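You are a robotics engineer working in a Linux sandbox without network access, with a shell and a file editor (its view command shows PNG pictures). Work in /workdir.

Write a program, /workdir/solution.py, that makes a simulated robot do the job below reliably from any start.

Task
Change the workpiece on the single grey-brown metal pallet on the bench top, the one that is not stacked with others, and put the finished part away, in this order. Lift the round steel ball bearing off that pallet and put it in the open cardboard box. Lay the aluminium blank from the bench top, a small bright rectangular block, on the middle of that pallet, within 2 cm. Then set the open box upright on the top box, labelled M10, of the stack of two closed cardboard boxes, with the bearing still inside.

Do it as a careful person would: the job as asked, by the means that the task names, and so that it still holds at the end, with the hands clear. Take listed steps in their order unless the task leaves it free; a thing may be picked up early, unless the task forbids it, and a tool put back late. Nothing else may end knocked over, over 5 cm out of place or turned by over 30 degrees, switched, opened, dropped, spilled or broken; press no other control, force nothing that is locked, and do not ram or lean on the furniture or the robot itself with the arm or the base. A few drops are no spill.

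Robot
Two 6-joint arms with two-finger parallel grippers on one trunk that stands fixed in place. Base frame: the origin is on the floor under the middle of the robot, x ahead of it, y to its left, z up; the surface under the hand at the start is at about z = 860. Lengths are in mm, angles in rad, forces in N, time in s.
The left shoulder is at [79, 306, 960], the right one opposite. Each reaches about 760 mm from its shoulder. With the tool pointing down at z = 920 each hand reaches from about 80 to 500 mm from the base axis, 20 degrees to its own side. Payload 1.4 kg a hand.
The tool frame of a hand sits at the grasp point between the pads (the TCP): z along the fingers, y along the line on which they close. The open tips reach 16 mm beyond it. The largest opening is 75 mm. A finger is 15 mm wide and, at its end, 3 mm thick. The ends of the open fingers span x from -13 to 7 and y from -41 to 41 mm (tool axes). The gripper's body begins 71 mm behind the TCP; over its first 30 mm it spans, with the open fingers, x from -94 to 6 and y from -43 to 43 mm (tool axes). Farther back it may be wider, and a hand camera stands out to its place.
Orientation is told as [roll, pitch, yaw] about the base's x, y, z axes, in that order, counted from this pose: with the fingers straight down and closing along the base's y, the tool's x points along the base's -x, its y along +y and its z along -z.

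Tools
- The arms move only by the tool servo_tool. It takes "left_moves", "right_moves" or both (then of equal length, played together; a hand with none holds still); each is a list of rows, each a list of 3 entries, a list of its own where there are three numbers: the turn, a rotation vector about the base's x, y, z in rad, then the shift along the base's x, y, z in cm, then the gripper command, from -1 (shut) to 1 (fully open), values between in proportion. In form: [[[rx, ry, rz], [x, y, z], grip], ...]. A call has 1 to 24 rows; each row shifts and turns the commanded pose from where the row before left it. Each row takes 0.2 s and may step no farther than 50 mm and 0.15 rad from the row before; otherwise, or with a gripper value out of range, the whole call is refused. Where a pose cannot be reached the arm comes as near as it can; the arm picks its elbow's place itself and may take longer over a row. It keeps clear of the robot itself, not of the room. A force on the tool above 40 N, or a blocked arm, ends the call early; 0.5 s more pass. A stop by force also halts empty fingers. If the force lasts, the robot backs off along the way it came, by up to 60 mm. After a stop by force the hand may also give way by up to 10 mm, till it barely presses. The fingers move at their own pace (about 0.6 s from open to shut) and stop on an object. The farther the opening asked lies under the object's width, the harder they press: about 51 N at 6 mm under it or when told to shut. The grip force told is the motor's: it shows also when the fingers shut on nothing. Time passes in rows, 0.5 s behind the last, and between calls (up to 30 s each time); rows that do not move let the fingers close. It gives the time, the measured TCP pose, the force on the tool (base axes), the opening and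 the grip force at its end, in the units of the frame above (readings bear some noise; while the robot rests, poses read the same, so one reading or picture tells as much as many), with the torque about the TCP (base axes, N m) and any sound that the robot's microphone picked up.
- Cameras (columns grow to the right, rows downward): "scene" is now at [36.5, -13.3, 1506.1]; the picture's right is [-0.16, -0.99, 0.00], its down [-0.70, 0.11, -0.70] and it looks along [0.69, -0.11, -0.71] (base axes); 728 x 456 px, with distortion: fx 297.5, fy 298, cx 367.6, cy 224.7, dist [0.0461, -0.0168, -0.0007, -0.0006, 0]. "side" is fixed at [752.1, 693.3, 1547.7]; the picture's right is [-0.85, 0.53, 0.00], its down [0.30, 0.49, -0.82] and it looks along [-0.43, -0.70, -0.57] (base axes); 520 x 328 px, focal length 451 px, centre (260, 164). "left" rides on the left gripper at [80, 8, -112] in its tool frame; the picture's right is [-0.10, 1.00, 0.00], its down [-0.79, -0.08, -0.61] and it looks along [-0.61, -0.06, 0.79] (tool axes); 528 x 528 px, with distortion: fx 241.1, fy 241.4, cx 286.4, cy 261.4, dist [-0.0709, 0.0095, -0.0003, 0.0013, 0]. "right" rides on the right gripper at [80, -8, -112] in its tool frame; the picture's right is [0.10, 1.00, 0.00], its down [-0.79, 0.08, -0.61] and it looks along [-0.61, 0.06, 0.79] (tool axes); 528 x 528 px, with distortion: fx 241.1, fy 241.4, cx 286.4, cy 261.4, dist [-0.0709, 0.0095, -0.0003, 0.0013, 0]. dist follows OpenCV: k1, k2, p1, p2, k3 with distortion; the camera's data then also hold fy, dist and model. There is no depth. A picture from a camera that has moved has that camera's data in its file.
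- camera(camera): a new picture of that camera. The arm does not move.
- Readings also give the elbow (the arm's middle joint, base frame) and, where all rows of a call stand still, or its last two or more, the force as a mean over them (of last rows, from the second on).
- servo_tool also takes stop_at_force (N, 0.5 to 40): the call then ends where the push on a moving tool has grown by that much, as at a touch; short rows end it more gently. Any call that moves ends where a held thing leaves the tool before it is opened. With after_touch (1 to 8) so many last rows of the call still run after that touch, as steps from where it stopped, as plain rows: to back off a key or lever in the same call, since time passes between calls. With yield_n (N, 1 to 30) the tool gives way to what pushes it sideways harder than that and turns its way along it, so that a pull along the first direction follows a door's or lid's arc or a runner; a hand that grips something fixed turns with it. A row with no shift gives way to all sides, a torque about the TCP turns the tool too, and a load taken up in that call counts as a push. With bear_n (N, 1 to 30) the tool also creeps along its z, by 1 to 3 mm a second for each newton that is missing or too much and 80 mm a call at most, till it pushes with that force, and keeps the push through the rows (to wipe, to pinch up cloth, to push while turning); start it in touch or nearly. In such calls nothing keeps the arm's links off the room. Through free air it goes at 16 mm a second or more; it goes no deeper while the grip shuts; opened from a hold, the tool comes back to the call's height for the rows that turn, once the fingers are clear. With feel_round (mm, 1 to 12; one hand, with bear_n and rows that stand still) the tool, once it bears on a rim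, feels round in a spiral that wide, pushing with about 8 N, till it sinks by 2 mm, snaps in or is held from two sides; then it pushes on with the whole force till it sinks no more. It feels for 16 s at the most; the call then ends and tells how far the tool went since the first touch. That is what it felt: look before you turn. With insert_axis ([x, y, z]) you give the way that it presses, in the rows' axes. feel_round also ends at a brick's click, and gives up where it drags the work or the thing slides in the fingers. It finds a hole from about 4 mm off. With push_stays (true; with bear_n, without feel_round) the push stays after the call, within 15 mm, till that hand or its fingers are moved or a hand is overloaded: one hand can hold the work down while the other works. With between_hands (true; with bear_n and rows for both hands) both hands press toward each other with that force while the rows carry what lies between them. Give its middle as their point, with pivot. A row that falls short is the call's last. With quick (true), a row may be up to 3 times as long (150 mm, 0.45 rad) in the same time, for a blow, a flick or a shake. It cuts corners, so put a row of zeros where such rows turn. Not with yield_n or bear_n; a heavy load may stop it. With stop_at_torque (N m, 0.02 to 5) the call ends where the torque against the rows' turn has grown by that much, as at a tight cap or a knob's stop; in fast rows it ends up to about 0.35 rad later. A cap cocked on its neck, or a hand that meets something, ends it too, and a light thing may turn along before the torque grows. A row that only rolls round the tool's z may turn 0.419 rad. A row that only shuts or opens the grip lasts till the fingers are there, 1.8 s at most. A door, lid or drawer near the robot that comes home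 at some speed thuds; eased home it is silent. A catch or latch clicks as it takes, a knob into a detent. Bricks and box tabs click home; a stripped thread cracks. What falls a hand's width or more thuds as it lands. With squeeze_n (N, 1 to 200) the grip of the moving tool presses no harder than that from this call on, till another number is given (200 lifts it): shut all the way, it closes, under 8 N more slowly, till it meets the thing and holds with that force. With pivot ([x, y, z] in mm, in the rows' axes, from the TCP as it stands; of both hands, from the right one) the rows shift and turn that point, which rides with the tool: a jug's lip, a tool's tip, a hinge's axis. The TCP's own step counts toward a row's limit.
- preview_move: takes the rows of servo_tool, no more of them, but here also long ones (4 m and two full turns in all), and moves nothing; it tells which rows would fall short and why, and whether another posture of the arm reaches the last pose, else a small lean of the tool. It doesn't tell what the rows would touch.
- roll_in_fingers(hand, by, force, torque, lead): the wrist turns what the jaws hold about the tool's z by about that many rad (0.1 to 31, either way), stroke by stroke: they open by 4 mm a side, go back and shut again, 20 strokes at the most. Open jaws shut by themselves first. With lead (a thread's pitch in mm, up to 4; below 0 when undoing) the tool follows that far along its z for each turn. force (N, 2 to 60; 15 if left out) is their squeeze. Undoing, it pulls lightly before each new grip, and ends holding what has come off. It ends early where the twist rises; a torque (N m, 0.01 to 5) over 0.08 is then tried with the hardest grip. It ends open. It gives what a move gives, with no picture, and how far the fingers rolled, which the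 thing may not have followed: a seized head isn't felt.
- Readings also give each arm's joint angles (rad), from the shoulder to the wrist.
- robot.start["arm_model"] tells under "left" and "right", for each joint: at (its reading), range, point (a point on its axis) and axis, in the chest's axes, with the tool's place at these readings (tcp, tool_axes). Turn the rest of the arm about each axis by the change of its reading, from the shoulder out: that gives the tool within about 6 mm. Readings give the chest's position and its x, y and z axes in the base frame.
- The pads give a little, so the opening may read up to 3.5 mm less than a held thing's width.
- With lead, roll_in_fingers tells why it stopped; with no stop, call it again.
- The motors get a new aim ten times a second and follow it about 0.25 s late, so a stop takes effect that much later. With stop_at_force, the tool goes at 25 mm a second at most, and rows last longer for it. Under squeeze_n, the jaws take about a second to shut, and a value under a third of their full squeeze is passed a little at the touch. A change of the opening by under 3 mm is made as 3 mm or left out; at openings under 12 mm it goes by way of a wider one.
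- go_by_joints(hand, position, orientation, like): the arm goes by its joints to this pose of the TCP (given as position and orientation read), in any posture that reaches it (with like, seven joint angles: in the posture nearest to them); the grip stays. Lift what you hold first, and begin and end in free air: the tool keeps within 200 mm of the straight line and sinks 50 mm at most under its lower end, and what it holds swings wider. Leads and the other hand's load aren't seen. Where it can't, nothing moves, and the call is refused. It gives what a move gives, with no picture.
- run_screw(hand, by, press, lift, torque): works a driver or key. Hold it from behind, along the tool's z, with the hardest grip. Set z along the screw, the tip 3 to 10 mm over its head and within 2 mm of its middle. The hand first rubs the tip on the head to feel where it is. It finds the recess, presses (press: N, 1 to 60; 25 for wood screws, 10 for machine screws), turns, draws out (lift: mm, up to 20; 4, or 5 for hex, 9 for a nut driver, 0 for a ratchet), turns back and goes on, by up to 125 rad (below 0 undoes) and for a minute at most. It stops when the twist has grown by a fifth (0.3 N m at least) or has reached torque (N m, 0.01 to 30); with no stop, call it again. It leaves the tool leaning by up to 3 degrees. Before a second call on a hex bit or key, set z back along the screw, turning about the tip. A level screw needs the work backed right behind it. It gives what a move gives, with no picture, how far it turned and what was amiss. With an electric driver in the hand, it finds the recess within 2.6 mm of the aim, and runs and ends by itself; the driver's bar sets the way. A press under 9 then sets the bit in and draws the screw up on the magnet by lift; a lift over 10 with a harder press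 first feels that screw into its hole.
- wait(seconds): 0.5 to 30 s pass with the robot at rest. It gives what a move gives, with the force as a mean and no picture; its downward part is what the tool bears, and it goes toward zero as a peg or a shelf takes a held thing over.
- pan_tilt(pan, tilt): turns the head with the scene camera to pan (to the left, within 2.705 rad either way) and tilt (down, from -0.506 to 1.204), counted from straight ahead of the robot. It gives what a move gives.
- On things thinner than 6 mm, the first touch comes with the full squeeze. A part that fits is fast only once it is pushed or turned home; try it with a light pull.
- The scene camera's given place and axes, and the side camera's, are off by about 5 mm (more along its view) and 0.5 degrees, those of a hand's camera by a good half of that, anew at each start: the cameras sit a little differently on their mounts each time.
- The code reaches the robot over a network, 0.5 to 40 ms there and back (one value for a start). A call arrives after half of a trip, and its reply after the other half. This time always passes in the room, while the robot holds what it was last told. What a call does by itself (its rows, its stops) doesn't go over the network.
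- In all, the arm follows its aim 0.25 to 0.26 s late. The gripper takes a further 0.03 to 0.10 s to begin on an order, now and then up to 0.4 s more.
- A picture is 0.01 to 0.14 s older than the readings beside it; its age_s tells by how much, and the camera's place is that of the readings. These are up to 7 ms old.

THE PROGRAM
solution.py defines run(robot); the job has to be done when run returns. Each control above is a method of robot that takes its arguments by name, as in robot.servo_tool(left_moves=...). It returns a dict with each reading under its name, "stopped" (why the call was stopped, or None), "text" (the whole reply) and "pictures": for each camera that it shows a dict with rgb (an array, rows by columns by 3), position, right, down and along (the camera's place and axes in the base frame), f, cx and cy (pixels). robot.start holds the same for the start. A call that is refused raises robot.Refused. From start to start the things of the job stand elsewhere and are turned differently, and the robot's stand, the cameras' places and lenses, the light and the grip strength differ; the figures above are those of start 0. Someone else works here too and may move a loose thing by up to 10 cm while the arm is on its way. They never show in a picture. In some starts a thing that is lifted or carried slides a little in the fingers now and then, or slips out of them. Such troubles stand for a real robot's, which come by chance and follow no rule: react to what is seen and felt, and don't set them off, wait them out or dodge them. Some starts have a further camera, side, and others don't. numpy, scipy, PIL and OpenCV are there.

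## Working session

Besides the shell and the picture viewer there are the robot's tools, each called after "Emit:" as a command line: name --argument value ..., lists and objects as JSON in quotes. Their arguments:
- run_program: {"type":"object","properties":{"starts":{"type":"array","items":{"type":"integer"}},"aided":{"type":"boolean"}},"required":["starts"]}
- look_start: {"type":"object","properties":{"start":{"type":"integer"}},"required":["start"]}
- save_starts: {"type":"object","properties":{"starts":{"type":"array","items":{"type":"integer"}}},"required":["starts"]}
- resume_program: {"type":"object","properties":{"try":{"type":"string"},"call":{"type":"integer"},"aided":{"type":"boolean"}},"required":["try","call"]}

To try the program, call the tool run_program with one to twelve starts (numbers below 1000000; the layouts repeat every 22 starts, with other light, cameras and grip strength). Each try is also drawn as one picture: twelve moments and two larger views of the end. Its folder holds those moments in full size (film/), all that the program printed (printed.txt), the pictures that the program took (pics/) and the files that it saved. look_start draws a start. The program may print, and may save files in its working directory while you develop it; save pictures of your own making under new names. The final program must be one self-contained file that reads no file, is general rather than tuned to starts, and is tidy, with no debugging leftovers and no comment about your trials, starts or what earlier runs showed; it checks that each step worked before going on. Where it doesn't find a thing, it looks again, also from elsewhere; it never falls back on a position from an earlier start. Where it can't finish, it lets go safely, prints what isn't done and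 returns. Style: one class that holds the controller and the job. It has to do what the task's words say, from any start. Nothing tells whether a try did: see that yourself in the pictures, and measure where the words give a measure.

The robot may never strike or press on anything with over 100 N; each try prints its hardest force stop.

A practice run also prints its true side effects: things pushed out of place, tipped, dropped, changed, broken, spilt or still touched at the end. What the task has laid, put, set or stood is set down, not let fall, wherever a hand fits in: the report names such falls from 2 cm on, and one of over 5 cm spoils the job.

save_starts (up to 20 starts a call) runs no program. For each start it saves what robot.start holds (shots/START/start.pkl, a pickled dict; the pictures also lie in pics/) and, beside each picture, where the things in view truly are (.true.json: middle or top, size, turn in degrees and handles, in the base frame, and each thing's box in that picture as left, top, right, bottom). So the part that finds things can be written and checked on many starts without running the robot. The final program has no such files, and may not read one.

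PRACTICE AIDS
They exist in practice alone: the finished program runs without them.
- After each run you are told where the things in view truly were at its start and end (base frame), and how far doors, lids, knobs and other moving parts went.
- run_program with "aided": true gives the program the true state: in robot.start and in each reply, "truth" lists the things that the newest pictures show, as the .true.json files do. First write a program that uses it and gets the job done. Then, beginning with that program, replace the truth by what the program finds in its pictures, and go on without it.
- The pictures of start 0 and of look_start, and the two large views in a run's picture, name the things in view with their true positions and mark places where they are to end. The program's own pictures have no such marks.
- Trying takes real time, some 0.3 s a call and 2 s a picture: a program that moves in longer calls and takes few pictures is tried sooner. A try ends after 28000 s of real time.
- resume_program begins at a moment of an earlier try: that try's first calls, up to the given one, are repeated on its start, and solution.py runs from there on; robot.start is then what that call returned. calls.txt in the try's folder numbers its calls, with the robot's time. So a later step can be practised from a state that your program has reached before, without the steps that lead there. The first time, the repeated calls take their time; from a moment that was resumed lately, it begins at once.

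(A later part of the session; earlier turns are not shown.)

Emit:
run_program --starts '[1,2,4,5,9,12,13,15,19,21]' --aided true

```text
start 1: the program ran to its end; ended at 19 s after 14 calls; force stops 0; side effects: none; picture: runs/006_start1/film.png
truly, at the start (base frame, mm): ball bearing middle [520.0, -220.0, 899.0], turned 0.0 degrees; packing box middle [571.0, 32.0, 900.0], turned -19.0 degrees; aluminium blank middle [391.0, 69.0, 870.0], turned 51.0 degrees; pallet middle [511.0, -220.0, 876.0], turned 0.0 degrees; stud box middle [530.0, 320.0, 965.0], turned 0.0 degrees; stud box middle [530.0, 320.0, 895.0], turned 90.0 degrees; dowel pin middle [670.0, -300.0, 895.0], turned 0.0 degrees; dowel block middle [670.0, -300.0, 875.0], turned -90.0 degrees; dowel pin middle [670.0, -255.0, 895.0], turned 0.0 degrees; right bench drawer middle [533.0, -553.0, 711.0], slid to 0.0 (shut 0.0, open 380.0); left bench drawer middle [533.0, 553.0, 711.0], slid to 0.0 (shut 0.0, open 380.0); dowel pin middle [700.0, -200.0, 887.0], turned 0.0 degrees; middle bench drawer middle [533.0, 0.0, 711.0], slid to 0.0 (shut 0.0, open 380.0); job card middle [690.0, -530.0, 860.0], turned -90.0 degrees
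truly, at the end (base frame, mm): ball bearing middle [520.0, -220.0, 899.0], turned 0.0 degrees; packing box middle [571.0, 32.0, 900.0], turned -19.0 degrees; aluminium blank middle [391.0, 69.0, 870.0], turned 51.0 degrees; pallet middle [511.0, -220.0, 876.0], turned 0.0 degrees; stud box middle [530.0, 320.0, 965.0], turned 0.0 degrees; stud box middle [530.0, 320.0, 895.0], turned 90.0 degrees; middle bench drawer middle [533.0, 0.0, 711.0], slid to 0.0 (shut 0.0, open 380.0); dowel pin middle [700.0, -200.0, 887.0], turned 0.0 degrees
truly, parts that move: right bench drawer slides from 0 (shut) to 380 (open) mm: 0 at the start, 0 to 0 on the way, 0 at the end; left bench drawer slides from 0 (shut) to 380 (open) mm: 0 at the start, 0 to 0 on the way, 0 at the end; middle bench drawer slides from 0 (shut) to 380 (open) mm: 0 at the start, 0 to 0 on the way, 0 at the end

start 2: the program ran to its end; ended at 19 s after 14 calls; force stops 0; side effects: none; picture: runs/006_start2/film.png
truly, at the start (base frame, mm): ball bearing middle [520.0, -220.0, 899.0], turned 0.0 degrees; packing box middle [590.0, 64.0, 900.0], turned 98.0 degrees; aluminium blank middle [390.0, -43.0, 870.0], turned 43.0 degrees; pallet middle [511.0, -220.0, 876.0], turned 0.0 degrees; stud box middle [530.0, 320.0, 965.0], turned 0.0 degrees; stud box middle [530.0, 320.0, 895.0], turned 90.0 degrees; dowel pin middle [670.0, -300.0, 895.0], turned 0.0 degrees; dowel block middle [670.0, -300.0, 875.0], turned -90.0 degrees; dowel pin middle [670.0, -255.0, 895.0], turned 0.0 degrees; left bench drawer middle [533.0, 553.0, 711.0], slid to 0.0 (shut 0.0, open 380.0); right bench drawer middle [533.0, -553.0, 711.0], slid to 0.0 (shut 0.0, open 380.0); dowel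 pin middle [700.0, -200.0, 887.0], turned 0.0 degrees; middle bench drawer middle [533.0, 0.0, 711.0], slid to 0.0 (shut 0.0, open 380.0)
truly, at the end (base frame, mm): ball bearing middle [520.0, -220.0, 899.0], turned 0.0 degrees; packing box middle [590.0, 64.0, 900.0], turned 98.0 degrees; aluminium blank middle [390.0, -43.0, 870.0], turned 43.0 degrees; pallet middle [511.0, -220.0, 876.0], turned 0.0 degrees; stud box middle [530.0, 320.0, 965.0], turned 0.0 degrees; stud box middle [530.0, 320.0, 895.0], turned 90.0 degrees; middle bench drawer middle [533.0, 0.0, 711.0], slid to 0.0 (shut 0.0, open 380.0); dowel pin middle [700.0, -200.0, 887.0], turned 0.0 degrees
truly, parts that move: left bench drawer slides from 0 (shut) to 380 (open) mm: 0 at the start, 0 to 0 on the way, 0 at the end; right bench drawer slides from 0 (shut) to 380 (open) mm: 0 at the start, 0 to 0 on the way, 0 at the end; middle bench drawer slides from 0 (shut) to 380 (open) mm: 0 at the start, 0 to 0 on the way, 0 at the end

start 4: the program ran to its end; ended at 19 s after 14 calls; force stops 0; side effects: none; picture: runs/006_start4/film.png
truly, at the start (base frame, mm): ball bearing middle [570.0, -270.0, 899.0], turned 0.0 degrees; packing box middle [607.0, 11.0, 900.0], turned 96.0 degrees; aluminium blank middle [437.0, -64.0, 870.0], turned 137.0 degrees; pallet middle [561.0, -270.0, 876.0], turned 0.0 degrees; stud box middle [580.0, 270.0, 965.0], turned 0.0 degrees; stud box middle [580.0, 270.0, 895.0], turned 90.0 degrees; dowel pin middle [720.0, -305.0, 895.0], turned 0.0 degrees; dowel pin middle [720.0, -350.0, 895.0], turned 0.0 degrees; dowel block middle [720.0, -350.0, 875.0], turned -90.0 degrees; dowel pin middle [750.0, -250.0, 887.0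], turned 0.0 degrees; middle bench drawer middle [583.0, -50.0, 711.0], slid to 0.0 (shut 0.0, open 380.0); left bench drawer middle [583.0, 503.0, 711.0], slid to 0.0 (shut 0.0, open 380.0); right bench drawer middle [583.0, -603.0, 711.0], slid to 0.0 (shut 0.0, open 380.0); job card middle [740.0, -580.0, 860.0], turned -90.0 degrees
truly, at the end (base frame, mm): ball bearing middle [570.0, -270.0, 899.0], turned 0.0 degrees; packing box middle [607.0, 11.0, 900.0], turned 96.0 degrees; aluminium blank middle [437.0, -64.0, 870.0], turned 137.0 degrees; pallet middle [561.0, -270.0, 876.0], turned 0.0 degrees; stud box middle [580.0, 270.0, 965.0], turned 0.0 degrees; stud box middle [580.0, 270.0, 895.0], turned 90.0 degrees; middle bench drawer middle [583.0, -50.0, 711.0], slid to 0.0 (shut 0.0, open 380.0)
truly, parts that move: middle bench drawer slides from 0 (shut) to 380 (open) mm: 0 at the start, 0 to 0 on the way, 0 at the end; left bench drawer slides from 0 (shut) to 380 (open) mm: 0 at the start, 0 to 0 on the way, 0 at the end; right bench drawer slides from 0 (shut) to 380 (open) mm: 0 at the start, 0 to 0 on the way, 0 at the end

start 5: the program ran to its end; ended at 18 s after 14 calls; force stops 0; side effects: none; picture: runs/006_start5/film.png
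truly, at the start (base frame, mm): ball bearing middle [470.0, -320.0, 899.0], turned 0.0 degrees; packing box middle [561.0, -24.0, 900.0], turned -60.0 degrees; aluminium blank middle [336.0, -161.0, 870.0], turned 124.0 degrees; pallet middle [461.0, -320.0, 876.0], turned 0.0 degrees; stud box middle [480.0, 220.0, 965.0], turned 0.0 degrees; left bench drawer middle [483.0, 453.0, 711.0], slid to 0.0 (shut 0.0, open 380.0); stud box middle [480.0, 220.0, 895.0], turned 90.0 degrees; sanding block middle [630.0, 580.0, 875.0], turned -80.0 degrees; dowel pin middle [620.0, -355.0, 895.0], turned 0.0 degrees; middle bench drawer middle [483.0, -100.0, 711.0], slid to 0.0 (shut 0.0, open 380.0); dowel pin middle [620.0, -400.0, 895.0], turned 0.0 degrees; dowel block middle [620.0, -400.0, 875.0], turned -90.0 degrees; dowel pin middle [650.0, -300.0, 887.0], turned 0.0 degrees; steel plate middle [655.0, 720.0, 870.0], turned 0.0 degrees; marker start button middle [782.0, 530.0, 900.0], slid to -0.0 (shut 0.0, open 4.0); right bench drawer middle [483.0, -653.0, 711.0], slid to 0.0 (shut 0.0, open 380.0)
truly, at the end (base frame, mm): ball bearing middle [470.0, -320.0, 899.0], turned 0.0 degrees; packing box middle [561.0, -24.0, 900.0], turned -60.0 degrees; aluminium blank middle [336.0, -161.0, 870.0], turned 124.0 degrees; pallet middle [461.0, -320.0, 876.0], turned 0.0 degrees; stud box middle [480.0, 220.0, 965.0], turned 0.0 degrees; stud box middle [480.0, 220.0, 895.0], turned 90.0 degrees; middle bench drawer middle [483.0, -100.0, 711.0], slid to 0.0 (shut 0.0, open 380.0)
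truly, parts that move: left bench drawer slides from 0 (shut) to 380 (open) mm: 0 at the start, 0 to 0 on the way, 0 at the end; middle bench drawer slides from 0 (shut) to 380 (open) mm: 0 at the start, 0 to 0 on the way, 0 at the end; marker start button slides from 0 (shut) to 4 (open) mm: -0 at the start, -0 to -0 on the way, -0 at the end; right bench drawer slides from 0 (shut) to 380 (open) mm: 0 at the start, 0 to 0 on the way, 0 at the end

start 9: the program ran to its end; ended at 17 s after 13 calls; force stops 0; side effects: none; picture: runs/006_start9/film.png
truly, at the start (base frame, mm): ball bearing middle [470.0, -270.0, 899.0], turned 0.0 degrees; packing box middle [617.0, -11.0, 900.0], turned 15.0 degrees; aluminium blank middle [357.0, -110.0, 870.0], turned -73.0 degrees; pallet middle [461.0, -270.0, 876.0], turned 0.0 degrees; stud box middle [480.0, 270.0, 965.0], turned 0.0 degrees; dowel pin middle [620.0, -305.0, 895.0], turned 0.0 degrees; dowel pin middle [620.0, -350.0, 895.0], turned 0.0 degrees; dowel block middle [620.0, -350.0, 875.0], turned -90.0 degrees; stud box middle [480.0, 270.0, 895.0], turned 90.0 degrees; dowel pin middle [650.0, -250.0, 887.0], turned 0.0 degrees; middle bench drawer middle [483.0, -50.0, 711.0], slid to 0.0 (shut 0.0, open 380.0); right bench drawer middle [483.0, -603.0, 711.0], slid to 0.0 (shut 0.0, open 380.0); left bench drawer middle [483.0, 503.0, 711.0], slid to 0.0 (shut 0.0, open 380.0); job card middle [640.0, -580.0, 860.0], turned -90.0 degrees; oil pad tin middle [750.0, -340.0, 869.0], turned -90.0 degrees
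truly, at the end (base frame, mm): ball bearing middle [470.0, -270.0, 899.0], turned 0.0 degrees; packing box middle [617.0, -11.0, 900.0], turned 15.0 degrees; aluminium blank middle [357.0, -110.0, 870.0], turned -73.0 degrees; pallet middle [461.0, -270.0, 876.0], turned 0.0 degrees; stud box middle [480.0, 270.0, 965.0], turned 0.0 degrees; stud box middle [480.0, 270.0, 895.0], turned 90.0 degrees; middle bench drawer middle [483.0, -50.0, 711.0], slid to 0.0 (shut 0.0, open 380.0); dowel pin middle [650.0, -250.0, 887.0], turned 0.0 degrees; heater switch middle [860.0, 92.0, 905.0], turned to 0.0 degrees (shut 0.0, open 90.0)
truly, parts that move: middle bench drawer slides from 0 (shut) to 380 (open) mm: 0 at the start, 0 to 0 on the way, 0 at the end; right bench drawer slides from 0 (shut) to 380 (open) mm: 0 at the start, 0 to 0 on the way, 0 at the end; left bench drawer slides from 0 (shut) to 380 (open) mm: 0 at the start, 0 to 0 on the way, 0 at the end; heater switch turns from 0 (shut) to 90 (open) degrees: 0 at the start, 0 to 0 on the way, 0 at the end

start 12: the program ran to its end; ended at 18 s after 13 calls; force stops 0; side effects: none; picture: runs/006_start12/film.png
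truly, at the start (base frame, mm): ball bearing middle [470.0, -220.0, 899.0], turned 0.0 degrees; packing box middle [538.0, 18.0, 900.0], turned -23.0 degrees; aluminium blank middle [341.0, -55.0, 870.0], turned -84.0 degrees; pallet middle [461.0, -220.0, 876.0], turned 0.0 degrees; stud box middle [480.0, 320.0, 965.0], turned 0.0 degrees; stud box middle [480.0, 320.0, 895.0], turned 90.0 degrees; dowel pin middle [620.0, -300.0, 895.0], turned 0.0 degrees; dowel block middle [620.0, -300.0, 875.0], turned -90.0 degrees; dowel pin middle [620.0, -255.0, 895.0], turned 0.0 degrees; right bench drawer middle [483.0, -553.0, 711.0], slid to 0.0 (shut 0.0, open 380.0); dowel pin middle [650.0, -200.0, 887.0], turned 0.0 degrees; middle bench drawer middle [483.0, 0.0, 711.0], slid to 0.0 (shut 0.0, open 380.0); job card middle [640.0, -530.0, 860.0], turned -90.0 degrees; left bench drawer middle [483.0, 553.0, 711.0], slid to 0.0 (shut 0.0, open 380.0); oil pad tin middle [750.0, -290.0, 869.0], turned -90.0 degrees
truly, at the end (base frame, mm): ball bearing middle [470.0, -220.0, 899.0], turned 0.0 degrees; packing box middle [538.0, 18.0, 900.0], turned -23.0 degrees; aluminium blank middle [341.0, -55.0, 870.0], turned -84.0 degrees; pallet middle [461.0, -220.0, 876.0], turned 0.0 degrees; stud box middle [480.0, 320.0, 965.0], turned 0.0 degrees; stud box middle [480.0, 320.0, 895.0], turned 90.0 degrees; middle bench drawer middle [483.0, 0.0, 711.0], slid to 0.0 (shut 0.0, open 380.0); dowel pin middle [650.0, -200.0, 887.0], turned 0.0 degrees; dowel pin middle [620.0, -255.0, 895.0], turned 0.0 degrees
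truly, parts that move: right bench drawer slides from 0 (shut) to 380 (open) mm: 0 at the start, 0 to 0 on the way, 0 at the end; middle bench drawer slides from 0 (shut) to 380 (open) mm: 0 at the start, 0 to 0 on the way, 0 at the end; left bench drawer slides from 0 (shut) to 380 (open) mm: 0 at the start, 0 to 0 on the way, 0 at the end

start 13: the program ran to its end; ended at 18 s after 14 calls; force stops 0; side effects: none; picture: runs/006_start13/film.png
truly, at the start (base frame, mm): ball bearing middle [570.0, -270.0, 899.0], turned 0.0 degrees; packing box middle [713.0, 18.0, 900.0], turned 91.0 degrees; aluminium blank middle [432.0, -89.0, 870.0], turned 106.0 degrees; pallet middle [561.0, -270.0, 876.0], turned 0.0 degrees; stud box middle [580.0, 270.0, 965.0], turned 0.0 degrees; stud box middle [580.0, 270.0, 895.0], turned 90.0 degrees; dowel pin middle [720.0, -305.0, 895.0], turned 0.0 degrees; dowel pin middle [720.0, -350.0, 895.0], turned 0.0 degrees; dowel block middle [720.0, -350.0, 875.0], turned -90.0 degrees; middle bench drawer middle [583.0, -50.0, 711.0], slid to 0.0 (shut 0.0, open 380.0); dowel pin middle [750.0, -250.0, 887.0], turned 0.0 degrees; left bench drawer middle [583.0, 503.0, 711.0], slid to 0.0 (shut 0.0, open 380.0); right bench drawer middle [583.0, -603.0, 711.0], slid to 0.0 (shut 0.0, open 380.0); job card middle [740.0, -580.0, 860.0], turned -90.0 degrees
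truly, at the end (base frame, mm): ball bearing middle [570.0, -270.0, 899.0], turned 0.0 degrees; packing box middle [713.0, 18.0, 900.0], turned 91.0 degrees; aluminium blank middle [432.0, -89.0, 870.0], turned 106.0 degrees; pallet middle [561.0, -270.0, 876.0], turned 0.0 degrees; stud box middle [580.0, 270.0, 965.0], turned 0.0 degrees; stud box middle [580.0, 270.0, 895.0], turned 90.0 degrees; middle bench drawer middle [583.0, -50.0, 711.0], slid to 0.0 (shut 0.0, open 380.0)
truly, parts that move: middle bench drawer slides from 0 (shut) to 380 (open) mm: 0 at the start, 0 to 0 on the way, 0 at the end; left bench drawer slides from 0 (shut) to 380 (open) mm: 0 at the start, 0 to 0 on the way, 0 at the end; right bench drawer slides from 0 (shut) to 380 (open) mm: 0 at the start, 0 to 0 on the way, 0 at the end

start 15: the program ran to its end; ended at 18 s after 14 calls; force stops 0; side effects: none; picture: runs/006_start15/film.png
truly, at the start (base frame, mm): ball bearing middle [570.0, -270.0, 899.0], turned 0.0 degrees; packing box middle [701.0, -7.0, 900.0], turned -68.0 degrees; aluminium blank middle [520.0, -122.0, 870.0], turned -92.0 degrees; pallet middle [561.0, -270.0, 876.0], turned 0.0 degrees; stud box middle [580.0, 270.0, 965.0], turned 0.0 degrees; stud box middle [580.0, 270.0, 895.0], turned 90.0 degrees; dowel pin middle [720.0, -305.0, 895.0], turned 0.0 degrees; dowel pin middle [720.0, -350.0, 895.0], turned 0.0 degrees; dowel block middle [720.0, -350.0, 875.0], turned -90.0 degrees; dowel pin middle [750.0, -250.0, 887.0], turned 0.0 degrees; middle bench drawer middle [583.0, -50.0, 711.0], slid to 0.0 (shut 0.0, open 380.0); left bench drawer middle [583.0, 503.0, 711.0], slid to 0.0 (shut 0.0, open 380.0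); right bench drawer middle [583.0, -603.0, 711.0], slid to 0.0 (shut 0.0, open 380.0); job card middle [740.0, -580.0, 860.0], turned -90.0 degrees
truly, at the end (base frame, mm): ball bearing middle [570.0, -270.0, 899.0], turned 0.0 degrees; packing box middle [701.0, -7.0, 900.0], turned -68.0 degrees; aluminium blank middle [520.0, -122.0, 870.0], turned -92.0 degrees; pallet middle [561.0, -270.0, 876.0], turned 0.0 degrees; stud box middle [580.0, 270.0, 965.0], turned 0.0 degrees; stud box middle [580.0, 270.0, 895.0], turned 90.0 degrees; middle bench drawer middle [583.0, -50.0, 711.0], slid to 0.0 (shut 0.0, open 380.0)
truly, parts that move: middle bench drawer slides from 0 (shut) to 380 (open) mm: 0 at the start, 0 to 0 on the way, 0 at the end; left bench drawer slides from 0 (shut) to 380 (open) mm: 0 at the start, 0 to 0 on the way, 0 at the end; right bench drawer slides from 0 (shut) to 380 (open) mm: 0 at the start, 0 to 0 on the way, 0 at the end

start 19: the program ran to its end; ended at 19 s after 14 calls; force stops 0; side effects: none; picture: runs/006_start19/film.png
truly, at the start (base frame, mm): ball bearing middle [470.0, -320.0, 899.0], turned 0.0 degrees; packing box middle [539.0, -44.0, 900.0], turned -139.0 degrees; aluminium blank middle [348.0, -92.0, 870.0], turned -82.0 degrees; pallet middle [461.0, -320.0, 876.0], turned 0.0 degrees; stud box middle [480.0, 220.0, 965.0], turned 0.0 degrees; left bench drawer middle [483.0, 453.0, 711.0], slid to 0.0 (shut 0.0, open 380.0); stud box middle [480.0, 220.0, 895.0], turned 90.0 degrees; sanding block middle [630.0, 580.0, 875.0], turned -80.0 degrees; dowel pin middle [620.0, -355.0, 895.0], turned 0.0 degrees; middle bench drawer middle [483.0, -100.0, 711.0],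 slid to 0.0 (shut 0.0, open 380.0); dowel pin middle [620.0, -400.0, 895.0], turned 0.0 degrees; dowel block middle [620.0, -400.0, 875.0], turned -90.0 degrees; dowel pin middle [650.0, -300.0, 887.0], turned 0.0 degrees; steel plate middle [655.0, 720.0, 870.0], turned 0.0 degrees; marker start button middle [782.0, 530.0, 900.0], slid to -0.0 (shut 0.0, open 4.0); right bench drawer middle [483.0, -653.0, 711.0], slid to 0.0 (shut 0.0, open 380.0)
truly, at the end (base frame, mm): ball bearing middle [470.0, -320.0, 899.0], turned 0.0 degrees; packing box middle [539.0, -44.0, 900.0], turned -139.0 degrees; aluminium blank middle [348.0, -92.0, 870.0], turned -82.0 degrees; pallet middle [461.0, -320.0, 876.0], turned 0.0 degrees; stud box middle [480.0, 220.0, 965.0], turned 0.0 degrees; stud box middle [480.0, 220.0, 895.0], turned 90.0 degrees; middle bench drawer middle [483.0, -100.0, 711.0], slid to 0.0 (shut 0.0, open 380.0)
truly, parts that move: left bench drawer slides from 0 (shut) to 380 (open) mm: 0 at the start, 0 to 0 on the way, 0 at the end; middle bench drawer slides from 0 (shut) to 380 (open) mm: 0 at the start, 0 to 0 on the way, 0 at the end; marker start button slides from 0 (shut) to 4 (open) mm: -0 at the start, -0 to -0 on the way, -0 at the end; right bench drawer slides from 0 (shut) to 380 (open) mm: 0 at the start, 0 to 0 on the way, 0 at the end

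start 21: the program ran to its end; ended at 17 s after 13 calls; force stops 0; side effects: none; picture: runs/006_start21/film.png
truly, at the start (base frame, mm): ball bearing middle [470.0, -270.0, 899.0], turned 0.0 degrees; packing box middle [550.0, 59.0, 900.0], turned -2.0 degrees; aluminium blank middle [436.0, -121.0, 870.0], turned -63.0 degrees; pallet middle [461.0, -270.0, 876.0], turned 0.0 degrees; stud box middle [480.0, 270.0, 965.0], turned 0.0 degrees; dowel pin middle [620.0, -305.0, 895.0], turned 0.0 degrees; dowel pin middle [620.0, -350.0, 895.0], turned 0.0 degrees; dowel block middle [620.0, -350.0, 875.0], turned -90.0 degrees; stud box middle [480.0, 270.0, 895.0], turned 90.0 degrees; dowel pin middle [650.0, -250.0, 887.0], turned 0.0 degrees; middle bench drawer middle [483.0, -50.0, 711.0], slid to 0.0 (shut 0.0, open 380.0); right bench drawer middle [483.0, -603.0, 711.0], slid to 0.0 (shut 0.0, open 380.0); left bench drawer middle [483.0, 503.0, 711.0], slid to 0.0 (shut 0.0, open 380.0); job card middle [640.0, -580.0, 860.0], turned -90.0 degrees; oil pad tin middle [750.0, -340.0, 869.0], turned -90.0 degrees
truly, at the end (base frame, mm): ball bearing middle [470.0, -270.0, 899.0], turned 0.0 degrees; packing box middle [550.0, 59.0, 900.0], turned -2.0 degrees; aluminium blank middle [436.0, -121.0, 870.0], turned -63.0 degrees; pallet middle [461.0, -270.0, 876.0], turned 0.0 degrees; stud box middle [480.0, 270.0, 965.0], turned 0.0 degrees; stud box middle [480.0, 270.0, 895.0], turned 90.0 degrees; middle bench drawer middle [483.0, -50.0, 711.0], slid to 0.0 (shut 0.0, open 380.0); heater switch middle [860.0, 92.0, 905.0], turned to 0.0 degrees (shut 0.0, open 90.0)
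truly, parts that move: middle bench drawer slides from 0 (shut) to 380 (open) mm: 0 at the start, 0 to 0 on the way, 0 at the end; right bench drawer slides from 0 (shut) to 380 (open) mm: 0 at the start, 0 to 0 on the way, 0 at the end; left bench drawer slides from 0 (shut) to 380 (open) mm: 0 at the start, 0 to 0 on the way, 0 at the end; heater switch turns from 0 (shut) to 90 (open) degrees: 0 at the start, 0 to 0 on the way, 0 at the end
```

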